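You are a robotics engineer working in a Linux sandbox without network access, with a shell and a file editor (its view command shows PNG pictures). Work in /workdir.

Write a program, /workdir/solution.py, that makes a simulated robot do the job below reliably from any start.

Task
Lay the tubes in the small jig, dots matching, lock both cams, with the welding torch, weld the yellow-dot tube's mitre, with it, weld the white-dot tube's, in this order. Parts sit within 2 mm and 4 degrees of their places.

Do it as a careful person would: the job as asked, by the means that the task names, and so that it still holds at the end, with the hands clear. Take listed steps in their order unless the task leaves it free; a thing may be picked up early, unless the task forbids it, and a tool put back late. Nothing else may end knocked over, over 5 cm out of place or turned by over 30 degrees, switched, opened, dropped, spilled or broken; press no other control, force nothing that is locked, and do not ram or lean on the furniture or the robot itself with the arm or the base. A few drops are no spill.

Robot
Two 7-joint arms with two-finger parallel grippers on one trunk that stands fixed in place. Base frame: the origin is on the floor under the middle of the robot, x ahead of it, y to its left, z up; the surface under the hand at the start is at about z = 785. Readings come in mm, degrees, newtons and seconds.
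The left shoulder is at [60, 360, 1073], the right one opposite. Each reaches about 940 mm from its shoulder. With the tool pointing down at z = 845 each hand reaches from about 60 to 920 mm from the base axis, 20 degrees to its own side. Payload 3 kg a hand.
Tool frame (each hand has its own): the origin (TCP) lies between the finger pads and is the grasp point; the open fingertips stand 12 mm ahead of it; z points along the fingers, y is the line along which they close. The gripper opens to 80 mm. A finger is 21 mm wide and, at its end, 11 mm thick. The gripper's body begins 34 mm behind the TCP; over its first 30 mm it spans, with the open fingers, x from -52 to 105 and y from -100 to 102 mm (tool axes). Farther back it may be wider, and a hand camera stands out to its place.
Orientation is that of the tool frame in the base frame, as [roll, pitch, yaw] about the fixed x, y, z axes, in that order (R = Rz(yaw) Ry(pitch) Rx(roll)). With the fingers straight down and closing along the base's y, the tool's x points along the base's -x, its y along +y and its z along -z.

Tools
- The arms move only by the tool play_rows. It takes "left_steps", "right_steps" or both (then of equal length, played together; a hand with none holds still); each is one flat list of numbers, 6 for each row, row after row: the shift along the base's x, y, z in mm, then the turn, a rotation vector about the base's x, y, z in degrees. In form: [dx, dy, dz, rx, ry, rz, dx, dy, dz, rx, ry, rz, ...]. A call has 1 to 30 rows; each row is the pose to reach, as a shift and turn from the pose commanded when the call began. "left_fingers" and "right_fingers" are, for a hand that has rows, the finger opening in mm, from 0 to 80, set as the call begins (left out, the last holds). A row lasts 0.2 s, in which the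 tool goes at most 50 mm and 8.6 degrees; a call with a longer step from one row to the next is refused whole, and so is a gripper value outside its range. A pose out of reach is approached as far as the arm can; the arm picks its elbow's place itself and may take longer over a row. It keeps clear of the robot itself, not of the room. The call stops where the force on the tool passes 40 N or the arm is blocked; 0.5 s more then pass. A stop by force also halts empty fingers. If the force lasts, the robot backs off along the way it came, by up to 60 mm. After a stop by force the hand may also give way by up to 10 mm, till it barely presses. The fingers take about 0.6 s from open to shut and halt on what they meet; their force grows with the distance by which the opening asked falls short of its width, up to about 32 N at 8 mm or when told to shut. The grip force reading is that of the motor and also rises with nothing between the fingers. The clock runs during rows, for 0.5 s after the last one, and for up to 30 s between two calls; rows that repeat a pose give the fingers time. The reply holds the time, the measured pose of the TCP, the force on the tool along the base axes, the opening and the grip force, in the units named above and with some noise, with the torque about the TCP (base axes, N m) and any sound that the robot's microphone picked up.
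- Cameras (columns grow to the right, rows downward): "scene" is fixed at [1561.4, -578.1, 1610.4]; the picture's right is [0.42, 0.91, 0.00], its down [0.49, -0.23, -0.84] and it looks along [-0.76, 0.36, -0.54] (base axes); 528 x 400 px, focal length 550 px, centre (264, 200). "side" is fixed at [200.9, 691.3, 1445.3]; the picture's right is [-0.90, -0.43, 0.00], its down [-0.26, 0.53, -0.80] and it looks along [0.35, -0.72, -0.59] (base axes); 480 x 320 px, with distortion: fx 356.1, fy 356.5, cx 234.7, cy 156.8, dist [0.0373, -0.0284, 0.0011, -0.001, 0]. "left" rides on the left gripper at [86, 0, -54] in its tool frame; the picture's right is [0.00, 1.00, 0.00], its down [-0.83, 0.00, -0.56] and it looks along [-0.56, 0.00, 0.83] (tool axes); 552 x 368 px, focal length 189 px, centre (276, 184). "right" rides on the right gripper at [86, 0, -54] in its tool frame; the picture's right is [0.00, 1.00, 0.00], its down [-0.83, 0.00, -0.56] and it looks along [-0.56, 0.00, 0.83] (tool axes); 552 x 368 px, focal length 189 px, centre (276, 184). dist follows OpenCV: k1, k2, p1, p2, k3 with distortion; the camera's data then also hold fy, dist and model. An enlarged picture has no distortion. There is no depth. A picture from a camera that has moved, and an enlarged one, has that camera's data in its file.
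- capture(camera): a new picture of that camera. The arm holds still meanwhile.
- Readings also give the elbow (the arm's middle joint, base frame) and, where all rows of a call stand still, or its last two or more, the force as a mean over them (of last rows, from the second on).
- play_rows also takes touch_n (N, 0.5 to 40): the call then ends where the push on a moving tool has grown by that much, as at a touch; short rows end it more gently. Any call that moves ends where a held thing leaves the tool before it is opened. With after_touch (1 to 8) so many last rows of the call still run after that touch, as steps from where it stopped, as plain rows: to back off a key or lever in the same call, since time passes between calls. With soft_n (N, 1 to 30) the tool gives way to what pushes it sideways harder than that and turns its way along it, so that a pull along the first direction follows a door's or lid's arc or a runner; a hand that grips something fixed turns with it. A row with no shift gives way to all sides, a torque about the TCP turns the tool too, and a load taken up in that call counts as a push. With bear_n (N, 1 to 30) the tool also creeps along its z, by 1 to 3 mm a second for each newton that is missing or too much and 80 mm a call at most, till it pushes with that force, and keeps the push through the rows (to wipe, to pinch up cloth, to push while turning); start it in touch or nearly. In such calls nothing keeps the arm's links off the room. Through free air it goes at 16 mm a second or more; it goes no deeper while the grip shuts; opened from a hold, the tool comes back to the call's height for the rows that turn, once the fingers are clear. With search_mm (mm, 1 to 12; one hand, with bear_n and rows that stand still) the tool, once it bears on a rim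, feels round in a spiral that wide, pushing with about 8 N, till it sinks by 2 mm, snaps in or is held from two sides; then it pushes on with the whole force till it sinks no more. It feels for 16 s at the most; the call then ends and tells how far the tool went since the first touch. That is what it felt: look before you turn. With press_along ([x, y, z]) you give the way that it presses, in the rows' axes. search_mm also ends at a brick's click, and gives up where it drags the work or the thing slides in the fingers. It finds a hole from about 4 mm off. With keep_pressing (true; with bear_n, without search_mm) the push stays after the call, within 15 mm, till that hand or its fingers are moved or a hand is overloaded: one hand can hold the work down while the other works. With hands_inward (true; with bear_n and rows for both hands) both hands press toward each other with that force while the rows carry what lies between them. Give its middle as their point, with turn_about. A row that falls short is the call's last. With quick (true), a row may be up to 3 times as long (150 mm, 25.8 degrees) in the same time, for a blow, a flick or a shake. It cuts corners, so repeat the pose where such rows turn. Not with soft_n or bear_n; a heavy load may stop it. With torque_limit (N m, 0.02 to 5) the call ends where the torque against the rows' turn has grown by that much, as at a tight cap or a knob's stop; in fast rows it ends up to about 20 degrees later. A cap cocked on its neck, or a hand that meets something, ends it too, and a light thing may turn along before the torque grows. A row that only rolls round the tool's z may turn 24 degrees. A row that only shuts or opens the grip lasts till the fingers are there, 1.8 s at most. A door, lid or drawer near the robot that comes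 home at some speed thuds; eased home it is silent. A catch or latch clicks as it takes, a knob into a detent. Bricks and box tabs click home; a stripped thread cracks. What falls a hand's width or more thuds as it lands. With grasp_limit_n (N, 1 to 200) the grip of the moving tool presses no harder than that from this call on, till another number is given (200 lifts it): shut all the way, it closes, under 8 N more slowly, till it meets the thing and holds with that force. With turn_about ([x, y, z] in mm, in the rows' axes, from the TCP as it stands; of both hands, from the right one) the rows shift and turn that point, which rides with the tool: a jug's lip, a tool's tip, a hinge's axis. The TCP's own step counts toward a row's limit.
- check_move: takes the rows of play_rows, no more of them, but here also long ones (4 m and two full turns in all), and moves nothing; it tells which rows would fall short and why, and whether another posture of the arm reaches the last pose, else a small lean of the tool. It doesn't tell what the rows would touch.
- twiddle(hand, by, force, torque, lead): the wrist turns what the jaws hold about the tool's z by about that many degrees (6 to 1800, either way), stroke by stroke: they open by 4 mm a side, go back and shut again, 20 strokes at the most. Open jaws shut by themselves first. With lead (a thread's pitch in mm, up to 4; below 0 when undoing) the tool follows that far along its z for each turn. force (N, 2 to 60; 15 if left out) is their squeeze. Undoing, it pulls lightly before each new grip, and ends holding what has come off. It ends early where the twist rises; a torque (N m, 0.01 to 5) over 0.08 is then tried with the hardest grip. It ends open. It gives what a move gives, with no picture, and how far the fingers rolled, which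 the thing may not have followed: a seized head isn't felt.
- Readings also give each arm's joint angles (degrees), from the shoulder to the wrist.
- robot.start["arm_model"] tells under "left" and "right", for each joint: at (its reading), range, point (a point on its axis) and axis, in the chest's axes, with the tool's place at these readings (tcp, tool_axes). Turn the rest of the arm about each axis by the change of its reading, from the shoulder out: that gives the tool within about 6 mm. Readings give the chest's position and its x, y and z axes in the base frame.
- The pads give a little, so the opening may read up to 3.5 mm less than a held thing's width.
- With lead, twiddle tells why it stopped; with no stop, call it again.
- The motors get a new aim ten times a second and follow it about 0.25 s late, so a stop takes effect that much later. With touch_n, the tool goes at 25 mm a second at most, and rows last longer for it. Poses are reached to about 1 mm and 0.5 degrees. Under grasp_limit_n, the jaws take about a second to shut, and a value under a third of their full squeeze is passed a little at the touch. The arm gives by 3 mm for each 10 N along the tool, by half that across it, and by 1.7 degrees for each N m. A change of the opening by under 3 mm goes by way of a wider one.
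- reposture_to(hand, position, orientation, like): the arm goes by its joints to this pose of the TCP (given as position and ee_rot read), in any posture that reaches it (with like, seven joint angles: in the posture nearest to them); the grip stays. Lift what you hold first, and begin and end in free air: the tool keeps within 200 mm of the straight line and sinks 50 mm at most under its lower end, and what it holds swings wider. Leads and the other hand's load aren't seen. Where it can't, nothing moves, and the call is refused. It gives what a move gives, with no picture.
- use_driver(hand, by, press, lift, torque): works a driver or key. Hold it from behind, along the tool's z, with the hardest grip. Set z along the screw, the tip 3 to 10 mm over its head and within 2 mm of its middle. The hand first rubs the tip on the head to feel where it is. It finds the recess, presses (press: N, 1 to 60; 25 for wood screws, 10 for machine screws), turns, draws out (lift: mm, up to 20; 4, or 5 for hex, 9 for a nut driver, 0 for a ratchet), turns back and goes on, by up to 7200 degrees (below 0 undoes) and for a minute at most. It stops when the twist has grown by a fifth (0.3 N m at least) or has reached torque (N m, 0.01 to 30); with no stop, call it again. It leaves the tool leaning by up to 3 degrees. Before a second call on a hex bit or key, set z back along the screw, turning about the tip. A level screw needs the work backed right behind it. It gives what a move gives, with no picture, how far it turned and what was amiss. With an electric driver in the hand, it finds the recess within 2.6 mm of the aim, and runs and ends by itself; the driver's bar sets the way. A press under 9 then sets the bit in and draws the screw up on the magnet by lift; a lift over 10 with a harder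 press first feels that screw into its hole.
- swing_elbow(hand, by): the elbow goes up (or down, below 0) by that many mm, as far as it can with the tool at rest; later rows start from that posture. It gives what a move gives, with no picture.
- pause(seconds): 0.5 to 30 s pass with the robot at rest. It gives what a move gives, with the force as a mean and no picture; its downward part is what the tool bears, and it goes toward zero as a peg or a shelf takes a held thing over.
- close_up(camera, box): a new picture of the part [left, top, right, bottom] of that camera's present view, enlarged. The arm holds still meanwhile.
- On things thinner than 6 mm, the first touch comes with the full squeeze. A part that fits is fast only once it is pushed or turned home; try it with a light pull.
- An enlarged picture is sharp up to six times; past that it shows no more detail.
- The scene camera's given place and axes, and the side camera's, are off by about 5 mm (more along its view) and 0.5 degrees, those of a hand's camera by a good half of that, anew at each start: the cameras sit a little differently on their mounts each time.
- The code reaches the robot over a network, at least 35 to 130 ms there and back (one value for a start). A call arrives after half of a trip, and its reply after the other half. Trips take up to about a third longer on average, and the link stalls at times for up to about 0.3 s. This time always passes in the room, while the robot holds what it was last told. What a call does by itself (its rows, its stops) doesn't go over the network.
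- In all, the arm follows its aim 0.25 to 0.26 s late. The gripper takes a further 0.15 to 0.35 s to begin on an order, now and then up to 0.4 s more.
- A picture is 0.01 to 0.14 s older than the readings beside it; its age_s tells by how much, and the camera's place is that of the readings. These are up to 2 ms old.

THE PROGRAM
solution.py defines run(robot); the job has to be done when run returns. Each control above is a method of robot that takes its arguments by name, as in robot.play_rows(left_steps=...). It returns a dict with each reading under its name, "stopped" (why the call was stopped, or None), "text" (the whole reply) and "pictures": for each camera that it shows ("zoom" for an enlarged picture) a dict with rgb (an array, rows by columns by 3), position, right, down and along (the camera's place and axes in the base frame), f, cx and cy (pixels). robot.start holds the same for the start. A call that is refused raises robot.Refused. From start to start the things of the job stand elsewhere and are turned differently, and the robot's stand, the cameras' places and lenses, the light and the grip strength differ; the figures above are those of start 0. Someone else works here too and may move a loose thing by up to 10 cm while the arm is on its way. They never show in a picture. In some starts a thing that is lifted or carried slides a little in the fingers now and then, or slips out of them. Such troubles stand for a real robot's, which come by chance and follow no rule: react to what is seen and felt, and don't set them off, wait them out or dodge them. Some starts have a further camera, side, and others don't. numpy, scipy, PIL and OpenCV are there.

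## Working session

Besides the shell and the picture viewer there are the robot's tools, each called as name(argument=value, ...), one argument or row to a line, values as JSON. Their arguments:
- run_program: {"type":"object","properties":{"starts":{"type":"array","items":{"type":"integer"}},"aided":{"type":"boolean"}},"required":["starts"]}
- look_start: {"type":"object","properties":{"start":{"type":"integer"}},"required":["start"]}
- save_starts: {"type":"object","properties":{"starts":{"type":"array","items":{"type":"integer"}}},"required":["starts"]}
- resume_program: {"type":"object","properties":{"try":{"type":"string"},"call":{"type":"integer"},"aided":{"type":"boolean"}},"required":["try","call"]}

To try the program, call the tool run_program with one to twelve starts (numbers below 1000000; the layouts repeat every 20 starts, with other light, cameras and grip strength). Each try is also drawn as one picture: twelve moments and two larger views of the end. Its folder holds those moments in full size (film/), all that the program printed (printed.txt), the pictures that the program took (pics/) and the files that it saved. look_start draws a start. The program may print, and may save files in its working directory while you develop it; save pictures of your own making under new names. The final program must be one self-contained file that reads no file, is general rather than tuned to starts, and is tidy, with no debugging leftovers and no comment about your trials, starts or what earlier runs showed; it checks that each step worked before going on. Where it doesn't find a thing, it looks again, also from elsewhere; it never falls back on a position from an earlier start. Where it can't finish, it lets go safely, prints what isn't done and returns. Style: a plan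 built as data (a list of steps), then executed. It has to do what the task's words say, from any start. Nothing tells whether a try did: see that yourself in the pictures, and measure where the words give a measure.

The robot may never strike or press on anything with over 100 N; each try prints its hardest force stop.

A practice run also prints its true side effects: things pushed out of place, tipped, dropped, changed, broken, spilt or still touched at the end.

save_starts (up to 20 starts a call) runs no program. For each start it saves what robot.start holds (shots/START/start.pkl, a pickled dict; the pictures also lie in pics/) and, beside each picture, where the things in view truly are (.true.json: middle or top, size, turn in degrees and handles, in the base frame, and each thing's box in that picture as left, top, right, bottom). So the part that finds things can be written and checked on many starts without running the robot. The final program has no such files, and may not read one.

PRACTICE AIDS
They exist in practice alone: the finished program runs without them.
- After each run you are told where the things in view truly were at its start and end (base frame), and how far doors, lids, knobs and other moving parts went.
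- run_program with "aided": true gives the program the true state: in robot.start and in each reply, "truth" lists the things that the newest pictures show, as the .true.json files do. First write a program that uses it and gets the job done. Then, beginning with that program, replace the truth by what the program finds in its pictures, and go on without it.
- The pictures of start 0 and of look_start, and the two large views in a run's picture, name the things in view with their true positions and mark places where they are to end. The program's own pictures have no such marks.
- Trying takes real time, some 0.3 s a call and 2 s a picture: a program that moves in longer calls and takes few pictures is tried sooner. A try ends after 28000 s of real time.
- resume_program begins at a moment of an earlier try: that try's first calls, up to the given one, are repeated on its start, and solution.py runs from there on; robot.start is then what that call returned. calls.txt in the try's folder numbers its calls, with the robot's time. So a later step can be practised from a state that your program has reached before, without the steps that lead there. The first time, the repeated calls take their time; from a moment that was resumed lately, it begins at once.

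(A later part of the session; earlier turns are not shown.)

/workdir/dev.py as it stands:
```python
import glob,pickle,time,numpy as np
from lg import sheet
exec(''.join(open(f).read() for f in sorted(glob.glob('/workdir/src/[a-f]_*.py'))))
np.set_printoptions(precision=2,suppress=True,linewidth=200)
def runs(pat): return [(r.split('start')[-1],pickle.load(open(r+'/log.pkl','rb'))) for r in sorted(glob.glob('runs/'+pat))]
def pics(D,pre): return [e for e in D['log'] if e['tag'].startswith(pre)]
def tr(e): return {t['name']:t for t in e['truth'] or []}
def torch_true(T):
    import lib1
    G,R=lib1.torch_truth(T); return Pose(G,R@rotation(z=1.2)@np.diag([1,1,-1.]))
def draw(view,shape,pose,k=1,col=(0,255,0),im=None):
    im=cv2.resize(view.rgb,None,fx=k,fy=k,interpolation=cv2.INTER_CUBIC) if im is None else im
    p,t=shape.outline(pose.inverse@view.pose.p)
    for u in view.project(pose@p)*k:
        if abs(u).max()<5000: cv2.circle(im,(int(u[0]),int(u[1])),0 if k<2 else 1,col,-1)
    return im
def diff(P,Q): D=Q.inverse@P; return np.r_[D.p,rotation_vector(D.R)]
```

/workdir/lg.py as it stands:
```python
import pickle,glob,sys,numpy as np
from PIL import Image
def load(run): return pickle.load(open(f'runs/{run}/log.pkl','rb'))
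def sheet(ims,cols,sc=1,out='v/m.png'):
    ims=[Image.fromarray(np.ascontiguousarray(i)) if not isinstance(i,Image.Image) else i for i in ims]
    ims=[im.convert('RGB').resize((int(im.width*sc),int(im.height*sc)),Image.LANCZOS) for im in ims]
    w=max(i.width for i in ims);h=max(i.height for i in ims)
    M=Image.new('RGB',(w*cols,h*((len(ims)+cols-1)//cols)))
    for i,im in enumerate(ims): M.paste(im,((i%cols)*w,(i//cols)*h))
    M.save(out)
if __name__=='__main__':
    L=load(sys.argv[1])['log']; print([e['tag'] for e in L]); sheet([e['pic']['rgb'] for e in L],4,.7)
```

run_program(
  starts=[320,321,322,324,325,327,328,329,332,334,336,339],
)

```text
start 320: the program ran to its end; ended at 485 s after 267 calls; force stops 0; side effects: none; picture: runs/073_start320/film.png
truly, at the start (base frame, mm): mitred bar middle [576.0, 131.0, 797.0], turned 91.0 degrees; yellow-dot tube middle [558.0, 191.0, 797.0], turned -5.0 degrees; white-dot tube middle [537.0, 298.0, 797.0], turned 149.0 degrees; welding torch middle [583.0, -399.0, 801.0], turned -1.0 degrees; yellow cam lever middle [560.0, 10.0, 811.0], turned to 90.0 degrees (shut 0.0, open 90.0); torch trigger middle [593.0, -380.0, 801.0], turned to -0.0 degrees (shut 0.0, open 8.0); white cam lever middle [670.0, 10.0, 811.0], turned to 90.0 degrees (shut 0.0, open 90.0); angle bracket middle [787.0, -100.0, 804.0], turned -90.0 degrees; fillet base plate middle [770.0, -100.0, 787.0], turned -90.0 degrees; channel offcut middle [810.0, 29.0, 810.0], turned -90.0 degrees; butt joint plate middle [764.0, 340.0, 787.0], turned -90.0 degrees; gas nozzle middle [466.0, -520.0, 800.0], turned -1.0 degrees
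truly, at the end (base frame, mm): mitred bar middle [615.0, -138.0, 807.0], turned -90.0 degrees; yellow-dot tube middle [548.0, -80.0, 807.0], turned -90.0 degrees; white-dot tube middle [682.0, -80.0, 807.0], turned -90.0 degrees; welding torch middle [582.0, -404.0, 802.0], turned 2.0 degrees; torch trigger middle [591.0, -384.0, 802.0], turned to -0.0 degrees (shut 0.0, open 8.0); gas nozzle middle [473.0, -532.0, 802.0], turned 2.0 degrees; butt joint plate middle [764.0, 340.0, 787.0], turned -90.0 degrees; box section offcut middle [830.0, 542.0, 812.0], turned 0.0 degrees; butt joint plate middle [816.0, 340.0, 787.0], turned -90.0 degrees; torch cable middle [932.0, -376.0, 857.0]
truly, parts that move: yellow cam lever turns from 0 (shut) to 90 (open) degrees: 90 at the start, 0.6 to 90 on the way, 0.6 at the end; torch trigger turns from 0 (shut) to 8 (open) degrees: -0 at the start, -0 to -0 on the way, -0 at the end; white cam lever turns from 0 (shut) to 90 (open) degrees: 90 at the start, -0 to 90 on the way, -0 at the end; near clamp arm turns from 0 (shut) to 85 (open) degrees: 1.3 at the start, 1.3 to 1.3 on the way, 1.3 at the end; near clamp handle turns from 0 (shut) to 60 (open) degrees: -0 at the start, -0 to -0 on the way, -0 at the end; first ram pusher slides from 0 (shut) to 25 (open) mm: 21.7 at the start, 21.7 to 21.7 on the way, 21.7 at the end
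The job is done.

start 321: the program ran to its end; ended at 549 s after 351 calls; force stops 0; side effects: none; picture: runs/073_start321/film.png
truly, at the start (base frame, mm): mitred bar middle [435.0, 112.0, 797.0], turned -89.0 degrees; yellow-dot tube middle [464.0, 188.0, 797.0], turned -10.0 degrees; white-dot tube middle [350.0, 308.0, 797.0], turned 63.0 degrees; welding torch middle [436.0, -430.0, 800.0], turned -3.0 degrees; near clamp handle middle [851.0, -331.0, 950.0], turned to -0.0 degrees (shut 0.0, open 60.0); near clamp arm middle [819.0, -331.0, 900.0], turned to 1.3 degrees (shut 0.0, open 85.0); torch cable middle [531.0, -333.0, 822.0]; butt joint plate middle [614.0, 340.0, 787.0], turned -90.0 degrees; angle bracket middle [637.0, -100.0, 804.0], turned -90.0 degrees; butt joint plate middle [666.0, 340.0, 787.0], turned -90.0 degrees; fillet base plate middle [620.0, -100.0, 787.0], turned -90.0 degrees; near frame rail middle [795.0, -58.0, 869.0], turned -90.0 degrees; torch trigger middle [447.0, -410.0, 800.0], turned to -0.0 degrees (shut 0.0, open 8.0); first ram pusher middle [802.0, -516.0, 877.0], slid to 21.7 (shut 0.0, open 25.0); channel offcut middle [660.0, 106.0, 810.0], turned -92.0 degrees; box section offcut middle [680.0, 542.0, 812.0], turned 0.0 degrees
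truly, at the end (base frame, mm): mitred bar middle [465.0, -138.0, 807.0], turned -90.0 degrees; yellow-dot tube middle [398.0, -80.0, 807.0], turned -90.0 degrees; white-dot tube middle [532.0, -80.0, 807.0], turned -90.0 degrees; welding torch middle [438.0, -432.0, 799.0], turned -2.0 degrees; torch cable middle [527.0, -338.0, 825.0]; torch trigger middle [448.0, -412.0, 800.0], turned to -0.0 degrees (shut 0.0, open 8.0); butt joint plate middle [614.0, 340.0, 787.0], turned -90.0 degrees; box section offcut middle [680.0, 542.0, 812.0], turned 0.0 degrees; butt joint plate middle [666.0, 340.0, 787.0], turned -90.0 degrees; first ram pusher middle [802.0, -516.0, 877.0], slid to 21.7 (shut 0.0, open 25.0); near clamp arm middle [819.0, -331.0, 900.0], turned to 1.3 degrees (shut 0.0, open 85.0); square tube middle [814.0, 511.0, 865.0], turned 0.0 degrees; near clamp handle middle [851.0, -331.0, 950.0], turned to -0.0 degrees (shut 0.0, open 60.0); square tube middle [817.0, 533.0, 865.0], turned 0.0 degrees; square tube middle [820.0, 554.0, 865.0], turned 0.0 degrees; gas nozzle middle [317.0, -549.0, 796.0], turned -2.0 degrees
truly, parts that move: near clamp handle turns from 0 (shut) to 60 (open) degrees: -0 at the start, -0 to -0 on the way, -0 at the end; near clamp arm turns from 0 (shut) to 85 (open) degrees: 1.3 at the start, 1.3 to 1.3 on the way, 1.3 at the end; torch trigger turns from 0 (shut) to 8 (open) degrees: -0 at the start, -0 to -0 on the way, -0 at the end; first ram pusher slides from 0 (shut) to 25 (open) mm: 21.7 at the start, 21.7 to 21.7 on the way, 21.7 at the end; white cam lever turns from 0 (shut) to 90 (open) degrees: 90 at the start, -0 to 90 on the way, 0 at the end; yellow cam lever turns from 0 (shut) to 90 (open) degrees: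 90 at the start, 1.4 to 90 on the way, 1.4 at the end
The job is done.

start 322: the program ran to its end; ended at 467 s after 265 calls; force stops 0; side effects: none; picture: runs/073_start322/film.png
truly, at the start (base frame, mm): mitred bar middle [501.0, 124.0, 797.0], turned 60.0 degrees; yellow-dot tube middle [414.0, 231.0, 797.0], turned -156.0 degrees; white-dot tube middle [556.0, 271.0, 797.0], turned -43.0 degrees; welding torch middle [498.0, -421.0, 801.0], turned -4.0 degrees; butt joint plate middle [664.0, 290.0, 787.0], turned -90.0 degrees; butt joint plate middle [716.0, 290.0, 787.0], turned -90.0 degrees; box section offcut middle [730.0, 492.0, 812.0], turned 0.0 degrees; near clamp handle middle [901.0, -381.0, 950.0], turned to -0.0 degrees (shut 0.0, open 60.0); near clamp arm middle [869.0, -381.0, 900.0], turned to 1.3 degrees (shut 0.0, open 85.0); angle bracket middle [687.0, -150.0, 804.0], turned -90.0 degrees; torch trigger middle [509.0, -402.0, 802.0], turned to -0.0 degrees (shut 0.0, open 8.0); fillet base plate middle [670.0, -150.0, 787.0], turned -90.0 degrees; near frame rail middle [846.0, -108.0, 869.0], turned -90.0 degrees; torch cable middle [815.0, -464.0, 850.0]; white cam lever middle [570.0, -40.0, 811.0], turned to 90.0 degrees (shut 0.0, open 90.0); square tube middle [864.0, 462.0, 865.0], turned 0.0 degrees
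truly, at the end (base frame, mm): mitred bar middle [515.0, -188.0, 807.0], turned -90.0 degrees; yellow-dot tube middle [448.0, -130.0, 807.0], turned -90.0 degrees; white-dot tube middle [582.0, -130.0, 807.0], turned -90.0 degrees; welding torch middle [497.0, -423.0, 802.0], turned -2.0 degrees; torch trigger middle [507.0, -404.0, 802.0], turned to -0.0 degrees (shut 0.0, open 8.0); box section offcut middle [730.0, 492.0, 812.0], turned 0.0 degrees; gas nozzle middle [378.0, -542.0, 802.0], turned -2.0 degrees; butt joint plate middle [664.0, 290.0, 787.0], turned -90.0 degrees; torch cable middle [800.0, -461.0, 848.0]; butt joint plate middle [716.0, 290.0, 787.0], turned -90.0 degrees; near clamp arm middle [869.0, -381.0, 900.0], turned to 1.3 degrees (shut 0.0, open 85.0); square tube middle [864.0, 462.0, 865.0], turned 0.0 degrees; near clamp handle middle [901.0, -381.0, 950.0], turned to -0.0 degrees (shut 0.0, open 60.0); first ram pusher middle [852.0, -566.0, 877.0], slid to 21.7 (shut 0.0, open 25.0); square tube middle [867.0, 483.0, 865.0], turned 0.0 degrees; square tube middle [870.0, 504.0, 865.0], turned 0.0 degrees
truly, parts that move: near clamp handle turns from 0 (shut) to 60 (open) degrees: -0 at the start, -0 to -0 on the way, -0 at the end; near clamp arm turns from 0 (shut) to 85 (open) degrees: 1.3 at the start, 1.3 to 1.3 on the way, 1.3 at the end; torch trigger turns from 0 (shut) to 8 (open) degrees: -0 at the start, -0 to -0 on the way, -0 at the end; white cam lever turns from 0 (shut) to 90 (open) degrees: 90 at the start, 0.4 to 90 on the way, 0.4 at the end; yellow cam lever turns from 0 (shut) to 90 (open) degrees: 90 at the start, -0 to 90 on the way, -0 at the end; first ram pusher slides from 0 (shut) to 25 (open) mm: 21.7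 at the start, 21.7 to 21.7 on the way, 21.7 at the end
The job is done.

start 324: the program ran to its end; ended at 482 s after 266 calls; force stops 0; side effects: none; picture: runs/073_start324/film.png
truly, at the start (base frame, mm): mitred bar middle [610.0, 421.0, 797.0], turned -41.0 degrees; yellow-dot tube middle [625.0, 266.0, 797.0], turned 2.0 degrees; white-dot tube middle [672.0, 313.0, 797.0], turned -2.0 degrees; welding torch middle [644.0, -360.0, 801.0], turned -6.0 degrees; torch cable middle [710.0, -282.0, 824.0]; yellow cam lever middle [610.0, 60.0, 811.0], turned to 90.0 degrees (shut 0.0, open 90.0); white cam lever middle [720.0, 60.0, 811.0], turned to 90.0 degrees (shut 0.0, open 90.0); angle bracket middle [837.0, -50.0, 804.0], turned -90.0 degrees; fillet base plate middle [820.0, -50.0, 787.0], turned -90.0 degrees; torch trigger middle [656.0, -341.0, 801.0], turned to -0.0 degrees (shut 0.0, open 8.0); butt joint plate middle [814.0, 390.0, 787.0], turned -90.0 degrees; channel offcut middle [860.0, 79.0, 810.0], turned -90.0 degrees; butt joint plate middle [866.0, 390.0, 787.0], turned -90.0 degrees; near frame rail middle [996.0, -8.0, 869.0], turned -90.0 degrees; near clamp arm middle [1019.0, -281.0, 900.0], turned to 1.3 degrees (shut 0.0, open 85.0); channel offcut middle [860.0, 156.0, 810.0], turned -92.0 degrees
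truly, at the end (base frame, mm): mitred bar middle [665.0, -88.0, 807.0], turned -90.0 degrees; yellow-dot tube middle [598.0, -30.0, 807.0], turned -90.0 degrees; white-dot tube middle [732.0, -30.0, 807.0], turned -90.0 degrees; welding torch middle [647.0, -362.0, 798.0], turned -7.0 degrees; gas nozzle middle [518.0, -470.0, 795.0], turned -7.0 degrees; torch trigger middle [659.0, -344.0, 800.0], turned to -0.0 degrees (shut 0.0, open 8.0); torch cable middle [688.0, -306.0, 823.0]; butt joint plate middle [814.0, 390.0, 787.0], turned -90.0 degrees; butt joint plate middle [866.0, 390.0, 787.0], turned -90.0 degrees; box section offcut middle [880.0, 592.0, 812.0], turned 0.0 degrees; yellow cam lever middle [597.0, 72.0, 811.0], turned to -0.0 degrees (shut 0.0, open 90.0)
truly, parts that move: yellow cam lever turns from 0 (shut) to 90 (open) degrees: 90 at the start, -0 to 90 on the way, -0 at the end; white cam lever turns from 0 (shut) to 90 (open) degrees: 90 at the start, 0.1 to 90 on the way, 0.1 at the end; torch trigger turns from 0 (shut) to 8 (open) degrees: -0 at the start, -0 to -0 on the way, -0 at the end; near clamp arm turns from 0 (shut) to 85 (open) degrees: 1.3 at the start, 1.3 to 1.3 on the way, 1.3 at the end; near clamp handle turns from 0 (shut) to 60 (open) degrees: -0 at the start, -0 to -0 on the way, -0 at the end; first ram pusher slides from 0 (shut) to 25 (open) mm: 21.7 at the start, 21.7 to 21.7 on the way, 21.7 at the end
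The job is done.

start 325: the program ran to its end; ended at 554 s after 329 calls; force stops 0; side effects: none; picture: runs/073_start325/film.png
truly, at the start (base frame, mm): mitred bar middle [549.0, 204.0, 797.0], turned 66.0 degrees; yellow-dot tube middle [653.0, 379.0, 797.0], turned 34.0 degrees; white-dot tube middle [515.0, 375.0, 797.0], turned -80.0 degrees; welding torch middle [592.0, -313.0, 801.0], turned -2.0 degrees; torch trigger middle [603.0, -294.0, 802.0], turned to -0.0 degrees (shut 0.0, open 8.0); yellow cam lever middle [560.0, 60.0, 811.0], turned to 90.0 degrees (shut 0.0, open 90.0); white cam lever middle [670.0, 60.0, 811.0], turned to 90.0 degrees (shut 0.0, open 90.0); angle bracket middle [787.0, -50.0, 804.0], turned -90.0 degrees; fillet base plate middle [770.0, -50.0, 787.0], turned -90.0 degrees; butt joint plate middle [764.0, 390.0, 787.0], turned -90.0 degrees; gas nozzle middle [473.0, -431.0, 800.0], turned -2.0 degrees; channel offcut middle [810.0, 79.0, 810.0], turned -90.0 degrees; butt joint plate middle [816.0, 390.0, 787.0], turned -90.0 degrees
truly, at the end (base frame, mm): mitred bar middle [615.0, -88.0, 807.0], turned -90.0 degrees; yellow-dot tube middle [548.0, -30.0, 807.0], turned -90.0 degrees; white-dot tube middle [682.0, -30.0, 807.0], turned -90.0 degrees; welding torch middle [592.0, -314.0, 802.0], turned -2.0 degrees; gas nozzle middle [474.0, -433.0, 801.0], turned -2.0 degrees; torch trigger middle [602.0, -294.0, 802.0], turned to -0.0 degrees (shut 0.0, open 8.0); butt joint plate middle [764.0, 390.0, 787.0], turned -90.0 degrees; butt joint plate middle [816.0, 390.0, 787.0], turned -90.0 degrees; box section offcut middle [830.0, 592.0, 812.0], turned 0.0 degrees; tube offcut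 middle [838.0, -620.0, 800.0], turned -35.0 degrees; torch cable middle [919.0, -375.0, 852.0]; yellow cam lever middle [548.0, 72.0, 811.0], turned to 1.2 degrees (shut 0.0, open 90.0)
truly, parts that move: torch trigger turns from 0 (shut) to 8 (open) degrees: -0 at the start, -0 to -0 on the way, -0 at the end; yellow cam lever turns from 0 (shut) to 90 (open) degrees: 90 at the start, 1.1 to 90 on the way, 1.2 at the end; white cam lever turns from 0 (shut) to 90 (open) degrees: 90 at the start, -0 to 90 on the way, 0 at the end; near clamp arm turns from 0 (shut) to 85 (open) degrees: 1.3 at the start, 1.3 to 1.3 on the way, 1.3 at the end; first ram pusher slides from 0 (shut) to 25 (open) mm: 21.7 at the start, 21.7 to 21.7 on the way, 21.7 at the end; near clamp handle turns from 0 (shut) to 60 (open) degrees: -0 at the start, -0 to -0 on the way, -0 at the end
The job is done.

start 327: the program ran to its end; ended at 552 s after 302 calls; force stops 0; side effects: none; picture: runs/073_start327/film.png
truly, at the start (base frame, mm): mitred bar middle [545.0, 144.0, 797.0], turned -84.0 degrees; yellow-dot tube middle [637.0, 219.0, 797.0], turned 172.0 degrees; white-dot tube middle [525.0, 377.0, 797.0], turned 81.0 degrees; welding torch middle [531.0, -414.0, 802.0], turned 1.0 degrees; torch trigger middle [540.0, -394.0, 802.0], turned to -0.0 degrees (shut 0.0, open 8.0); angle bracket middle [737.0, -100.0, 804.0], turned -90.0 degrees; yellow cam lever middle [510.0, 10.0, 811.0], turned to 90.0 degrees (shut 0.0, open 90.0); white cam lever middle [620.0, 10.0, 811.0], turned to 90.0 degrees (shut 0.0, open 90.0); fillet base plate middle [720.0, -100.0, 787.0], turned -90.0 degrees; butt joint plate middle [714.0, 340.0, 787.0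], turned -90.0 degrees; butt joint plate middle [766.0, 340.0, 787.0], turned -90.0 degrees; channel offcut middle [760.0, 106.0, 810.0], turned -92.0 degrees; channel offcut middle [760.0, 29.0, 810.0], turned -90.0 degrees; near clamp arm middle [919.0, -331.0, 900.0], turned to 1.3 degrees (shut 0.0, open 85.0); near clamp handle middle [951.0, -331.0, 950.0], turned to -0.0 degrees (shut 0.0, open 60.0); near frame rail middle [895.0, -58.0, 869.0], turned -90.0 degrees
truly, at the end (base frame, mm): mitred bar middle [565.0, -138.0, 807.0], turned -90.0 degrees; yellow-dot tube middle [498.0, -80.0, 807.0], turned -90.0 degrees; white-dot tube middle [632.0, -80.0, 807.0], turned -90.0 degrees; welding torch middle [533.0, -416.0, 802.0], turned 5.0 degrees; torch trigger middle [541.0, -395.0, 802.0], turned to -0.0 degrees (shut 0.0, open 8.0); gas nozzle middle [429.0, -548.0, 802.0], turned 5.0 degrees; butt joint plate middle [714.0, 340.0, 787.0], turned -90.0 degrees; box section offcut middle [780.0, 542.0, 812.0], turned 0.0 degrees; butt joint plate middle [766.0, 340.0, 787.0], turned -90.0 degrees; torch cable middle [880.0, -369.0, 858.0]; first ram pusher middle [902.0, -516.0, 877.0], slid to 21.7 (shut 0.0, open 25.0); tube offcut middle [788.0, -670.0, 800.0], turned -35.0 degrees; near clamp arm middle [919.0, -331.0, 900.0], turned to 1.3 degrees (shut 0.0, open 85.0); square tube middle [914.0, 511.0, 865.0], turned 0.0 degrees; square tube middle [917.0, 533.0, 865.0], turned 0.0 degrees; near clamp handle middle [951.0, -331.0, 950.0], turned to -0.0 degrees (shut 0.0, open 60.0)
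truly, parts that move: torch trigger turns from 0 (shut) to 8 (open) degrees: -0 at the start, -0 to -0 on the way, -0 at the end; yellow cam lever turns from 0 (shut) to 90 (open) degrees: 90 at the start, -0 to 90 on the way, 0 at the end; white cam lever turns from 0 (shut) to 90 (open) degrees: 90 at the start, 0.3 to 90 on the way, 0.3 at the end; near clamp arm turns from 0 (shut) to 85 (open) degrees: 1.3 at the start, 1.3 to 1.3 on the way, 1.3 at the end; near clamp handle turns from 0 (shut) to 60 (open) degrees: -0 at the start, -0 to -0 on the way, -0 at the end; first ram pusher slides from 0 (shut) to 25 (open) mm: 21.7 at the start, 21.7 to 21.7 on the way, 21.7 at the end
The job is done.

start 328: the program ran to its end; ended at 468 s after 258 calls; force stops 0; side effects: none; picture: runs/073_start328/film.png
truly, at the start (base frame, mm): mitred bar middle [509.0, 140.0, 797.0], turned 88.0 degrees; yellow-dot tube middle [496.0, 240.0, 797.0], turned -28.0 degrees; white-dot tube middle [570.0, 346.0, 797.0], turned -3.0 degrees; welding torch middle [541.0, -394.0, 801.0], turned -2.0 degrees; yellow cam lever middle [510.0, 10.0, 811.0], turned to 90.0 degrees (shut 0.0, open 90.0); white cam lever middle [620.0, 10.0, 811.0], turned to 90.0 degrees (shut 0.0, open 90.0); torch trigger middle [551.0, -374.0, 802.0], turned to -0.0 degrees (shut 0.0, open 8.0); angle bracket middle [737.0, -100.0, 804.0], turned -90.0 degrees; fillet base plate middle [720.0, -100.0, 787.0], turned -90.0 degrees; butt joint plate middle [714.0, 340.0, 787.0], turned -90.0 degrees; channel offcut middle [760.0, 106.0, 810.0], turned -92.0 degrees; channel offcut middle [760.0, 29.0, 810.0], turned -90.0 degrees
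truly, at the end (base frame, mm): mitred bar middle [565.0, -138.0, 807.0], turned -90.0 degrees; yellow-dot tube middle [498.0, -80.0, 807.0], turned -90.0 degrees; white-dot tube middle [632.0, -80.0, 807.0], turned -90.0 degrees; welding torch middle [544.0, -393.0, 802.0], turned 0.0 degrees; torch trigger middle [553.0, -373.0, 802.0], turned to -0.0 degrees (shut 0.0, open 8.0); gas nozzle middle [430.0, -517.0, 801.0], turned 0.0 degrees; butt joint plate middle [714.0, 340.0, 787.0], turned -90.0 degrees; box section offcut middle [780.0, 542.0, 812.0], turned 0.0 degrees; butt joint plate middle [766.0, 340.0, 787.0], turned -90.0 degrees; torch cable middle [876.0, -391.0, 854.0]; first ram pusher middle [902.0, -516.0, 877.0], slid to 21.7 (shut 0.0, open 25.0); tube offcut middle [788.0, -670.0, 800.0], turned -35.0 degrees; near clamp arm middle [919.0, -331.0, 900.0], turned to 1.3 degrees (shut 0.0, open 85.0); square tube middle [914.0, 512.0, 865.0], turned 0.0 degrees; square tube middle [917.0, 533.0, 865.0], turned 0.0 degrees; near clamp handle middle [951.0, -331.0, 950.0], turned to -0.0 degrees (shut 0.0, open 60.0)
truly, parts that move: yellow cam lever turns from 0 (shut) to 90 (open) degrees: 90 at the start, 0.3 to 90 on the way, 0.3 at the end; white cam lever turns from 0 (shut) to 90 (open) degrees: 90 at the start, -0 to 90 on the way, -0 at the end; torch trigger turns from 0 (shut) to 8 (open) degrees: -0 at the start, -0 to -0 on the way, -0 at the end; near clamp arm turns from 0 (shut) to 85 (open) degrees: 1.3 at the start, 1.3 to 1.3 on the way, 1.3 at the end; first ram pusher slides from 0 (shut) to 25 (open) mm: 21.7 at the start, 21.7 to 21.7 on the way, 21.7 at the end; near clamp handle turns from 0 (shut) to 60 (open) degrees: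 -0 at the start, -0 to -0 on the way, -0 at the end
The job is done.

start 329: the program ran to its end; ended at 494 s after 287 calls; force stops 0; side effects: none; picture: runs/073_start329/film.png
truly, at the start (base frame, mm): mitred bar middle [649.0, 206.0, 797.0], turned -90.0 degrees; yellow-dot tube middle [624.0, 283.0, 797.0], turned -11.0 degrees; white-dot tube middle [627.0, 400.0, 797.0], turned 8.0 degrees; welding torch middle [643.0, -355.0, 801.0], turned -5.0 degrees; torch cable middle [717.0, -277.0, 824.0]; yellow cam lever middle [610.0, 60.0, 811.0], turned to 90.0 degrees (shut 0.0, open 90.0); torch trigger middle [655.0, -336.0, 801.0], turned to -0.0 degrees (shut 0.0, open 8.0); white cam lever middle [720.0, 60.0, 811.0], turned to 90.0 degrees (shut 0.0, open 90.0); angle bracket middle [837.0, -50.0, 804.0], turned -90.0 degrees; fillet base plate middle [820.0, -50.0, 787.0], turned -90.0 degrees; butt joint plate middle [814.0, 390.0, 787.0], turned -90.0 degrees; gas nozzle middle [518.0, -467.0, 800.0], turned -5.0 degrees; butt joint plate middle [866.0, 390.0, 787.0], turned -90.0 degrees
truly, at the end (base frame, mm): mitred bar middle [665.0, -88.0, 807.0], turned -90.0 degrees; yellow-dot tube middle [598.0, -30.0, 807.0], turned -90.0 degrees; white-dot tube middle [732.0, -30.0, 807.0], turned -90.0 degrees; welding torch middle [648.0, -359.0, 805.0], turned -3.0 degrees; gas nozzle middle [526.0, -475.0, 813.0], turned -3.0 degrees; torch trigger middle [659.0, -340.0, 806.0], turned to -0.0 degrees (shut 0.0, open 8.0); torch cable middle [749.0, -262.0, 822.0]; butt joint plate middle [814.0, 390.0, 787.0], turned -90.0 degrees; butt joint plate middle [866.0, 390.0, 787.0], turned -90.0 degrees; yellow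 cam lever middle [598.0, 72.0, 811.0], turned to 0.0 degrees (shut 0.0, open 90.0); box section offcut middle [880.0, 592.0, 812.0], turned 0.0 degrees
truly, parts that move: yellow cam lever turns from 0 (shut) to 90 (open) degrees: 90 at the start, 0 to 90 on the way, 0 at the end; torch trigger turns from 0 (shut) to 8 (open) degrees: -0 at the start, -0 to -0 on the way, -0 at the end; white cam lever turns from 0 (shut) to 90 (open) degrees: 90 at the start, -0 to 90 on the way, 0 at the end; near clamp arm turns from 0 (shut) to 85 (open) degrees: 1.3 at the start, 1.3 to 1.3 on the way, 1.3 at the end; near clamp handle turns from 0 (shut) to 60 (open) degrees: -0 at the start, -0 to -0 on the way, -0 at the end; first ram pusher slides from 0 (shut) to 25 (open) mm: 21.7 at the start, 21.7 to 21.7 on the way, 21.7 at the end
The job is done.

start 332: the program ran to its end; ended at 531 s after 310 calls; force stops 0; side effects: none; picture: runs/073_start332/film.png
truly, at the start (base frame, mm): mitred bar middle [525.0, 149.0, 797.0], turned -105.0 degrees; yellow-dot tube middle [481.0, 287.0, 797.0], turned 97.0 degrees; white-dot tube middle [598.0, 304.0, 797.0], turned 53.0 degrees; welding torch middle [492.0, -374.0, 801.0], turned -3.0 degrees; yellow cam lever middle [460.0, 10.0, 811.0], turned to 90.0 degrees (shut 0.0, open 90.0); white cam lever middle [570.0, 10.0, 811.0], turned to 90.0 degrees (shut 0.0, open 90.0); butt joint plate middle [664.0, 340.0, 787.0], turned -90.0 degrees; angle bracket middle [687.0, -100.0, 804.0], turned -90.0 degrees; fillet base plate middle [670.0, -100.0, 787.0], turned -90.0 degrees; butt joint plate middle [716.0, 340.0, 787.0], turned -90.0 degrees; channel offcut middle [710.0, 106.0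, 810.0], turned -92.0 degrees; torch trigger middle [503.0, -355.0, 801.0], turned to -0.0 degrees (shut 0.0, open 8.0); channel offcut middle [710.0, 29.0, 810.0], turned -90.0 degrees; near frame rail middle [846.0, -58.0, 869.0], turned -90.0 degrees; box section offcut middle [730.0, 542.0, 812.0], turned 0.0 degrees
truly, at the end (base frame, mm): mitred bar middle [515.0, -138.0, 807.0], turned -90.0 degrees; yellow-dot tube middle [448.0, -80.0, 807.0], turned -90.0 degrees; white-dot tube middle [582.0, -80.0, 807.0], turned -90.0 degrees; welding torch middle [495.0, -376.0, 802.0], turned -1.0 degrees; torch trigger middle [505.0, -356.0, 802.0], turned to -0.0 degrees (shut 0.0, open 8.0); gas nozzle middle [377.0, -496.0, 801.0], turned -1.0 degrees; butt joint plate middle [664.0, 340.0, 787.0], turned -90.0 degrees; box section offcut middle [730.0, 542.0, 812.0], turned 0.0 degrees; butt joint plate middle [716.0, 340.0, 787.0], turned -90.0 degrees; torch cable middle [823.0, -400.0, 852.0]; first ram pusher middle [852.0, -516.0, 877.0], slid to 21.7 (shut 0.0, open 25.0); near clamp arm middle [869.0, -331.0, 900.0], turned to 1.3 degrees (shut 0.0, open 85.0); square tube middle [864.0, 512.0, 865.0], turned 0.0 degrees; square tube middle [867.0, 533.0, 865.0], turned 0.0 degrees; near clamp handle middle [901.0, -331.0, 950.0], turned to -0.0 degrees (shut 0.0, open 60.0); tube offcut middle [738.0, -670.0, 800.0], turned -35.0 degrees
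truly, parts that move: yellow cam lever turns from 0 (shut) to 90 (open) degrees: 90 at the start, 0.6 to 90 on the way, 0.6 at the end; white cam lever turns from 0 (shut) to 90 (open) degrees: 90 at the start, 1 to 90 on the way, 1 at the end; torch trigger turns from 0 (shut) to 8 (open) degrees: -0 at the start, -0 to -0 on the way, -0 at the end; first ram pusher slides from 0 (shut) to 25 (open) mm: 21.7 at the start, 21.7 to 21.7 on the way, 21.7 at the end; near clamp arm turns from 0 (shut) to 85 (open) degrees: 1.3 at the start, 1.3 to 1.3 on the way, 1.3 at the end; near clamp handle turns from 0 (shut) to 60 (open) degrees: -0 at the start, -0 to -0 on the way, -0 at the end
The job is done.

start 334: the program ran to its end; ended at 500 s after 289 calls; force stops 0; side effects: none; picture: runs/073_start334/film.png
truly, at the start (base frame, mm): mitred bar middle [558.0, 69.0, 797.0], turned 96.0 degrees; yellow-dot tube middle [629.0, 191.0, 797.0], turned -116.0 degrees; white-dot tube middle [541.0, 309.0, 797.0], turned -99.0 degrees; welding torch middle [531.0, -463.0, 802.0], turned 2.0 degrees; yellow cam lever middle [510.0, -40.0, 811.0], turned to 90.0 degrees (shut 0.0, open 90.0); white cam lever middle [620.0, -40.0, 811.0], turned to 90.0 degrees (shut 0.0, open 90.0); butt joint plate middle [714.0, 290.0, 787.0], turned -90.0 degrees; angle bracket middle [737.0, -150.0, 804.0], turned -90.0 degrees; channel offcut middle [760.0, 56.0, 810.0], turned -92.0 degrees; fillet base plate middle [720.0, -150.0, 787.0], turned -90.0 degrees; butt joint plate middle [766.0, 290.0, 787.0], turned -90.0 degrees; channel offcut middle [760.0, -21.0, 810.0], turned -90.0 degrees
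truly, at the end (base frame, mm): mitred bar middle [565.0, -187.0, 807.0], turned -90.0 degrees; yellow-dot tube middle [497.0, -130.0, 807.0], turned -90.0 degrees; white-dot tube middle [632.0, -130.0, 807.0], turned -90.0 degrees; welding torch middle [532.0, -463.0, 802.0], turned 5.0 degrees; torch trigger middle [539.0, -443.0, 802.0], turned to -0.0 degrees (shut 0.0, open 8.0); gas nozzle middle [428.0, -596.0, 802.0], turned 5.0 degrees; butt joint plate middle [714.0, 290.0, 787.0], turned -90.0 degrees; butt joint plate middle [766.0, 290.0, 787.0], turned -90.0 degrees; torch cable middle [881.0, -417.0, 858.0]; near clamp arm middle [919.0, -381.0, 900.0], turned to 1.3 degrees (shut 0.0, open 85.0); first ram pusher middle [902.0, -566.0, 877.0], slid to 21.7 (shut 0.0, open 25.0); near clamp handle middle [951.0, -381.0, 950.0], turned to -0.0 degrees (shut 0.0, open 60.0); angle bracket middle [737.0, -150.0, 804.0], turned -90.0 degrees; fillet base plate middle [720.0, -150.0, 787.0], turned -90.0 degrees
truly, parts that move: yellow cam lever turns from 0 (shut) to 90 (open) degrees: 90 at the start, -0 to 90 on the way, 0 at the end; white cam lever turns from 0 (shut) to 90 (open) degrees: 90 at the start, 0 to 90 on the way, 0 at the end; torch trigger turns from 0 (shut) to 8 (open) degrees: -0 at the start, -0 to -0 on the way, -0 at the end; near clamp arm turns from 0 (shut) to 85 (open) degrees: 1.3 at the start, 1.3 to 1.3 on the way, 1.3 at the end; first ram pusher slides from 0 (shut) to 25 (open) mm: 21.7 at the start, 21.7 to 21.7 on the way, 21.7 at the end; near clamp handle turns from 0 (shut) to 60 (open) degrees: -0 at the start, -0 to -0 on the way, -0 at the end
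The job is done.

start 336: the program ran to its end; ended at 515 s after 305 calls; force stops 0; side effects: none; picture: runs/073_start336/film.png
truly, at the start (base frame, mm): mitred bar middle [537.0, 234.0, 797.0], turned -93.0 degrees; yellow-dot tube middle [494.0, 314.0, 797.0], turned 22.0 degrees; white-dot tube middle [516.0, 454.0, 797.0], turned 25.0 degrees; welding torch middle [531.0, -260.0, 802.0], turned -2.0 degrees; angle bracket middle [737.0, 0.0, 804.0], turned -90.0 degrees; fillet base plate middle [720.0, 0.0, 787.0], turned -90.0 degrees; near clamp handle middle [951.0, -231.0, 950.0], turned to -0.0 degrees (shut 0.0, open 60.0); torch trigger middle [541.0, -241.0, 802.0], turned to -0.0 degrees (shut 0.0, open 8.0); near clamp arm middle [919.0, -231.0, 900.0], turned to 1.3 degrees (shut 0.0, open 85.0); near frame rail middle [896.0, 42.0, 869.0], turned -90.0 degrees; white cam lever middle [620.0, 110.0, 811.0], turned to 90.0 degrees (shut 0.0, open 90.0); yellow cam lever middle [510.0, 110.0, 811.0], turned to 90.0 degrees (shut 0.0, open 90.0); channel offcut middle [760.0, 129.0, 810.0], turned -90.0 degrees; torch cable middle [865.0, -331.0, 852.0]
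truly, at the end (base frame, mm): mitred bar middle [565.0, -38.0, 807.0], turned -90.0 degrees; yellow-dot tube middle [498.0, 20.0, 807.0], turned -90.0 degrees; white-dot tube middle [632.0, 20.0, 807.0], turned -90.0 degrees; welding torch middle [532.0, -260.0, 802.0], turned -1.0 degrees; gas nozzle middle [414.0, -380.0, 802.0], turned -1.0 degrees; butt joint plate middle [714.0, 440.0, 787.0], turned -90.0 degrees; torch trigger middle [542.0, -240.0, 802.0], turned to -0.0 degrees (shut 0.0, open 8.0); butt joint plate middle [766.0, 440.0, 787.0], turned -90.0 degrees; tube offcut middle [788.0, -570.0, 800.0], turned -35.0 degrees; box section offcut middle [780.0, 642.0, 812.0], turned 0.0 degrees; torch cable middle [863.0, -329.0, 852.0]; channel offcut middle [760.0, 206.0, 810.0], turned -92.0 degrees; yellow cam lever middle [498.0, 122.0, 811.0], turned to 0.4 degrees (shut 0.0, open 90.0); first ram pusher middle [902.0, -416.0, 877.0], slid to 21.7 (shut 0.0, open 25.0); tube offcut middle [785.0, -640.0, 800.0], turned -25.0 degrees; wire speed dial middle [666.0, -824.0, 1004.0], turned to 120.0 degrees (shut 0.0, open 240.0)
truly, parts that move: near clamp handle turns from 0 (shut) to 60 (open) degrees: -0 at the start, -0 to -0 on the way, -0 at the end; torch trigger turns from 0 (shut) to 8 (open) degrees: -0 at the start, -0 to -0 on the way, -0 at the end; near clamp arm turns from 0 (shut) to 85 (open) degrees: 1.3 at the start, 1.3 to 1.3 on the way, 1.3 at the end; white cam lever turns from 0 (shut) to 90 (open) degrees: 90 at the start, -0 to 90 on the way, -0 at the end; yellow cam lever turns from 0 (shut) to 90 (open) degrees: 90 at the start, 0.4 to 90 on the way, 0.4 at the end; first ram pusher slides from 0 (shut) to 25 (open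) mm: 21.7 at the start, 21.7 to 21.7 on the way, 21.7 at the end; wire speed dial turns from 0 (shut) to 240 (open) degrees: 120 at the start, 120 to 120 on the way, 120 at the end; wire feed button slides from 0 (shut) to 3 (open) mm: -0 at the start, -0 to -0 on the way, -0 at the end
The job is done.

start 339: the program ran to its end; ended at 491 s after 280 calls; force stops 0; side effects: none; picture: runs/073_start339/film.png
truly, at the start (base frame, mm): mitred bar middle [626.0, 255.0, 797.0], turned -91.0 degrees; yellow-dot tube middle [621.0, 503.0, 797.0], turned 16.0 degrees; white-dot tube middle [631.0, 336.0, 797.0], turned -8.0 degrees; welding torch middle [586.0, -300.0, 801.0], turned -2.0 degrees; yellow cam lever middle [560.0, 110.0, 811.0], turned to 90.0 degrees (shut 0.0, open 90.0); white cam lever middle [670.0, 110.0, 811.0], turned to 90.0 degrees (shut 0.0, open 90.0); angle bracket middle [787.0, 0.0, 804.0], turned -90.0 degrees; fillet base plate middle [770.0, 0.0, 787.0], turned -90.0 degrees; torch trigger middle [596.0, -280.0, 801.0], turned to -0.0 degrees (shut 0.0, open 8.0); butt joint plate middle [764.0, 440.0, 787.0], turned -90.0 degrees; channel offcut middle [810.0, 129.0, 810.0], turned -90.0 degrees
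truly, at the end (base frame, mm): mitred bar middle [615.0, -38.0, 807.0], turned -90.0 degrees; yellow-dot tube middle [548.0, 20.0, 807.0], turned -90.0 degrees; white-dot tube middle [682.0, 20.0, 807.0], turned -90.0 degrees; welding torch middle [589.0, -299.0, 802.0], turned 0.0 degrees; gas nozzle middle [476.0, -423.0, 801.0], turned 0.0 degrees; torch trigger middle [599.0, -279.0, 802.0], turned to -0.0 degrees (shut 0.0, open 8.0); butt joint plate middle [764.0, 440.0, 787.0], turned -90.0 degrees; butt joint plate middle [816.0, 440.0, 787.0], turned -90.0 degrees; yellow cam lever middle [548.0, 122.0, 811.0], turned to 0.2 degrees (shut 0.0, open 90.0); tube offcut middle [838.0, -570.0, 800.0], turned -35.0 degrees; white cam lever middle [682.0, 122.0, 811.0], turned to 1.0 degrees (shut 0.0, open 90.0); wire speed dial middle [716.0, -824.0, 1004.0], turned to 120.0 degrees (shut 0.0, open 240.0); box section offcut middle [830.0, 642.0, 812.0], turned 0.0 degrees; channel offcut middle [810.0, 206.0, 810.0], turned -92.0 degrees; spool door catch middle [646.0, -858.0, 1070.0], turned to -0.0 degrees (shut 0.0, open 90.0); tube offcut middle [835.0, -640.0, 800.0], turned -25.0 degrees
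truly, parts that move: yellow cam lever turns from 0 (shut) to 90 (open) degrees: 90 at the start, 0.2 to 90 on the way, 0.2 at the end; white cam lever turns from 0 (shut) to 90 (open) degrees: 90 at the start, 1 to 90 on the way, 1 at the end; torch trigger turns from 0 (shut) to 8 (open) degrees: -0 at the start, -0 to -0 on the way, -0 at the end; near clamp arm turns from 0 (shut) to 85 (open) degrees: 1.3 at the start, 1.3 to 1.3 on the way, 1.3 at the end; wire speed dial turns from 0 (shut) to 240 (open) degrees: 120 at the start, 120 to 120 on the way, 120 at the end; spool door catch turns from 0 (shut) to 90 (open) degrees: -0 at the start, -0 to -0 on the way, -0 at the end; wire feed button slides from 0 (shut) to 3 (open) mm: -0 at the start, -0 to -0 on the way, -0 at the end; near clamp handle turns from 0 (shut) to 60 (open) degrees: -0 at the start, -0 to -0 on the way, -0 at the end
The job is done.
```

```bash
cd /workdir; cmp main.py solution.py && echo same; ls -d runs/073*; ls runs/073_start320*/pics | tail -30; tail -40 runs/073_start320*/calls.txt; grep -n "def sheet" -A25 dev.py
```

```text
same
runs/073_start320
runs/073_start321
runs/073_start322
runs/073_start324
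runs/073_start325
runs/073_start327
runs/073_start328
runs/073_start329
runs/073_start332
runs/073_start334
runs/073_start336
runs/073_start339
235_zoom.json
235_zoom.png
239_right.json
239_right.png
242_right.json
242_right.png
250_right.json
250_right.png
253_zoom.json
253_zoom.png
257_zoom.json
257_zoom.png
259_right.json
259_right.png
266_right.json
266_right.png
270_right.json
270_right.png
273_right.json
273_right.png
276_right.json
276_right.png
279_right.json
279_right.png
282_right.json
282_right.png
292_zoom.json
292_zoom.png
305_zoom.json
305_zoom.png
228 397.9 s play_rows
229 399.0 s pause
230 399.1 s capture
231 402.0 s play_rows
232 403.1 s pause
233 403.2 s capture
234 405.4 s play_rows
235 406.6 s pause
236 406.6 s capture
237 409.1 s play_rows
238 410.2 s pause
239 410.3 s capture
240 417.0 s play_rows
241 418.1 s pause
242 418.2 s capture
243 422.6 s play_rows
244 423.7 s pause
245 423.8 s capture
246 426.7 s play_rows
247 427.7 s play_rows
248 431.3 s play_rows
249 432.3 s play_rows
250 435.3 s reposture_to
251 439.3 s play_rows
252 441.9 s play_rows
253 443.0 s pause
254 443.1 s close_up
255 445.1 s play_rows
256 450.1 s play_rows
257 455.1 s play_rows
258 460.1 s play_rows
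259 465.1 s play_rows
260 470.9 s play_rows
261 473.8 s play_rows
262 475.9 s play_rows
263 478.4 s play_rows
264 479.4 s pause
265 479.6 s close_up
266 482.6 s play_rows
267 484.6 s play_rows
```

```bash
cd /workdir; grep -n "sheet" dev.py | head; cat runs/073_start320/pics/305_zoom.json; echo; for d in runs/073_start*; do echo $d; ls $d/pics/*zoom.png | xargs -n1 basename | tr '\n' ' '; echo; done; cat runs/073_start320/printed.txt; wc -l solution.py
```

```text
2:from lg import sheet
{"position": [530.6, -389.6, 1205.5], "right": [-0.3437, 0.9391, -0.0052], "down": [0.8633, 0.3182, 0.3918], "along": [0.3696, 0.1302, -0.92], "f": 289.0, "cx": 295.1, "cy": 281.0, "age_s": 0.039}
runs/073_start320
005_zoom.png 038_zoom.png 042_zoom.png 046_zoom.png 163_zoom.png 190_zoom.png 193_zoom.png 235_zoom.png 253_zoom.png 257_zoom.png 292_zoom.png 305_zoom.png 
runs/073_start321
004_zoom.png 022_zoom.png 055_zoom.png 059_zoom.png 063_zoom.png 240_zoom.png 243_zoom.png 279_zoom.png 342_zoom.png 346_zoom.png 381_zoom.png 393_zoom.png 
runs/073_start322
004_zoom.png 038_zoom.png 042_zoom.png 046_zoom.png 162_zoom.png 189_zoom.png 192_zoom.png 228_zoom.png 258_zoom.png 261_zoom.png 290_zoom.png 303_zoom.png 
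runs/073_start324
004_zoom.png 022_zoom.png 056_zoom.png 060_zoom.png 064_zoom.png 187_zoom.png 190_zoom.png 220_zoom.png 261_zoom.png 264_zoom.png 294_zoom.png 306_zoom.png 
runs/073_start325
004_zoom.png 038_zoom.png 042_zoom.png 046_zoom.png 201_zoom.png 239_zoom.png 242_zoom.png 284_zoom.png 313_zoom.png 316_zoom.png 358_zoom.png 370_zoom.png 
runs/073_start327
005_zoom.png 038_zoom.png 042_zoom.png 046_zoom.png 070_zoom.png 074_zoom.png 078_zoom.png 092_zoom.png 096_zoom.png 099_zoom.png 211_zoom.png 238_zoom.png 241_zoom.png 270_zoom.png 300_zoom.png 303_zoom.png 332_zoom.png 344_zoom.png 
runs/073_start328
005_zoom.png 038_zoom.png 042_zoom.png 046_zoom.png 163_zoom.png 190_zoom.png 193_zoom.png 223_zoom.png 241_zoom.png 244_zoom.png 283_zoom.png 295_zoom.png 
runs/073_start329
004_zoom.png 023_zoom.png 056_zoom.png 060_zoom.png 064_zoom.png 190_zoom.png 194_zoom.png 233_zoom.png 274_zoom.png 277_zoom.png 316_zoom.png 329_zoom.png 
runs/073_start332
005_zoom.png 039_zoom.png 043_zoom.png 047_zoom.png 166_zoom.png 216_zoom.png 219_zoom.png 259_zoom.png 288_zoom.png 291_zoom.png 339_zoom.png 352_zoom.png 
runs/073_start334
005_zoom.png 038_zoom.png 042_zoom.png 046_zoom.png 169_zoom.png 207_zoom.png 211_zoom.png 256_zoom.png 274_zoom.png 278_zoom.png 316_zoom.png 329_zoom.png 
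runs/073_start336
004_zoom.png 037_zoom.png 041_zoom.png 045_zoom.png 158_zoom.png 185_zoom.png 188_zoom.png 213_zoom.png 217_zoom.png 246_zoom.png 249_zoom.png 275_zoom.png 293_zoom.png 296_zoom.png 332_zoom.png 344_zoom.png 
runs/073_start339
004_zoom.png 038_zoom.png 042_zoom.png 046_zoom.png 112_zoom.png 115_zoom.png 119_zoom.png 183_zoom.png 209_zoom.png 212_zoom.png 255_zoom.png 273_zoom.png 276_zoom.png 308_zoom.png 320_zoom.png 
The job is done.
1541 solution.py
```

```bash
cd /workdir; grep -n "^def \|^class \|^PLAN" solution.py
```

```text
19:def rotation(x=0.0, y=0.0, z=0.0):
24:def rotation_vector(matrix):
28:def norm(vector):
32:def unit(vectors):
37:def wrap(angle):
41:def bearing(vector):
45:class Pose:
86:class View:
119:def plane_grid(centre, half_x, half_y, step):
126:def tint(rgb, colour):
140:def dot_map(view, colour, grid, step):
155:def dot_centre(view, colour, guess, reach=8.0):
190:def search_jig(view, centre, half_x, half_y):
209:def calibrate(pictures, jig):
247:class Tube:
281:class Edges:
299:def matches(edges, shape, pose, moves):
310:def match(edges, shape, pose):
314:def fit(edges, shape, pose, spread, about=(0.0, 0.0, 0.0), rounds=10, count=160):
332:class Part:
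352:def best(scored, count):
357:def peaks(strength, count, spacing):
363:def dot_places(views, part, centre, height):
371:def poses_by_dot(edges, part, dot, tilts):
379:def search_part(views, part, centre):
387:def frame_along(middle, direction):
392:def axis_gap(pose, other):
397:def line_strength(edges, lines):
403:def straight_edges(edges, centre):
418:def tubes_by_edge(edges, line):
429:def dot_shows(views, part, pose):
438:def search_fallen(views, part, centre, possible):
459:def sight_part(view, part, guess):
473:class Rods:
518:def on_nozzle(behind_tip, radius):
537:def search_torch(views, centre, half_x, half_y):
554:def sight_nozzle(views, pose, grip):
565:def find_screw(view):
593:class Cam:
608:def cam_angle(view, jig, cam):
620:def cable_across(view, jig):
637:def bead_shows(view, seam):
648:class Setback(Exception):
657:def viewpoint(target, distance, yaw, slant, above):
664:class Rig:
681:class Hand:
881:def torch_turn(heading, pitch, roll, lean=0.0):
886:class Job:
1499:PLAN = [
1523:def perform(job, title, action, *arguments):
1533:def run(robot):
```

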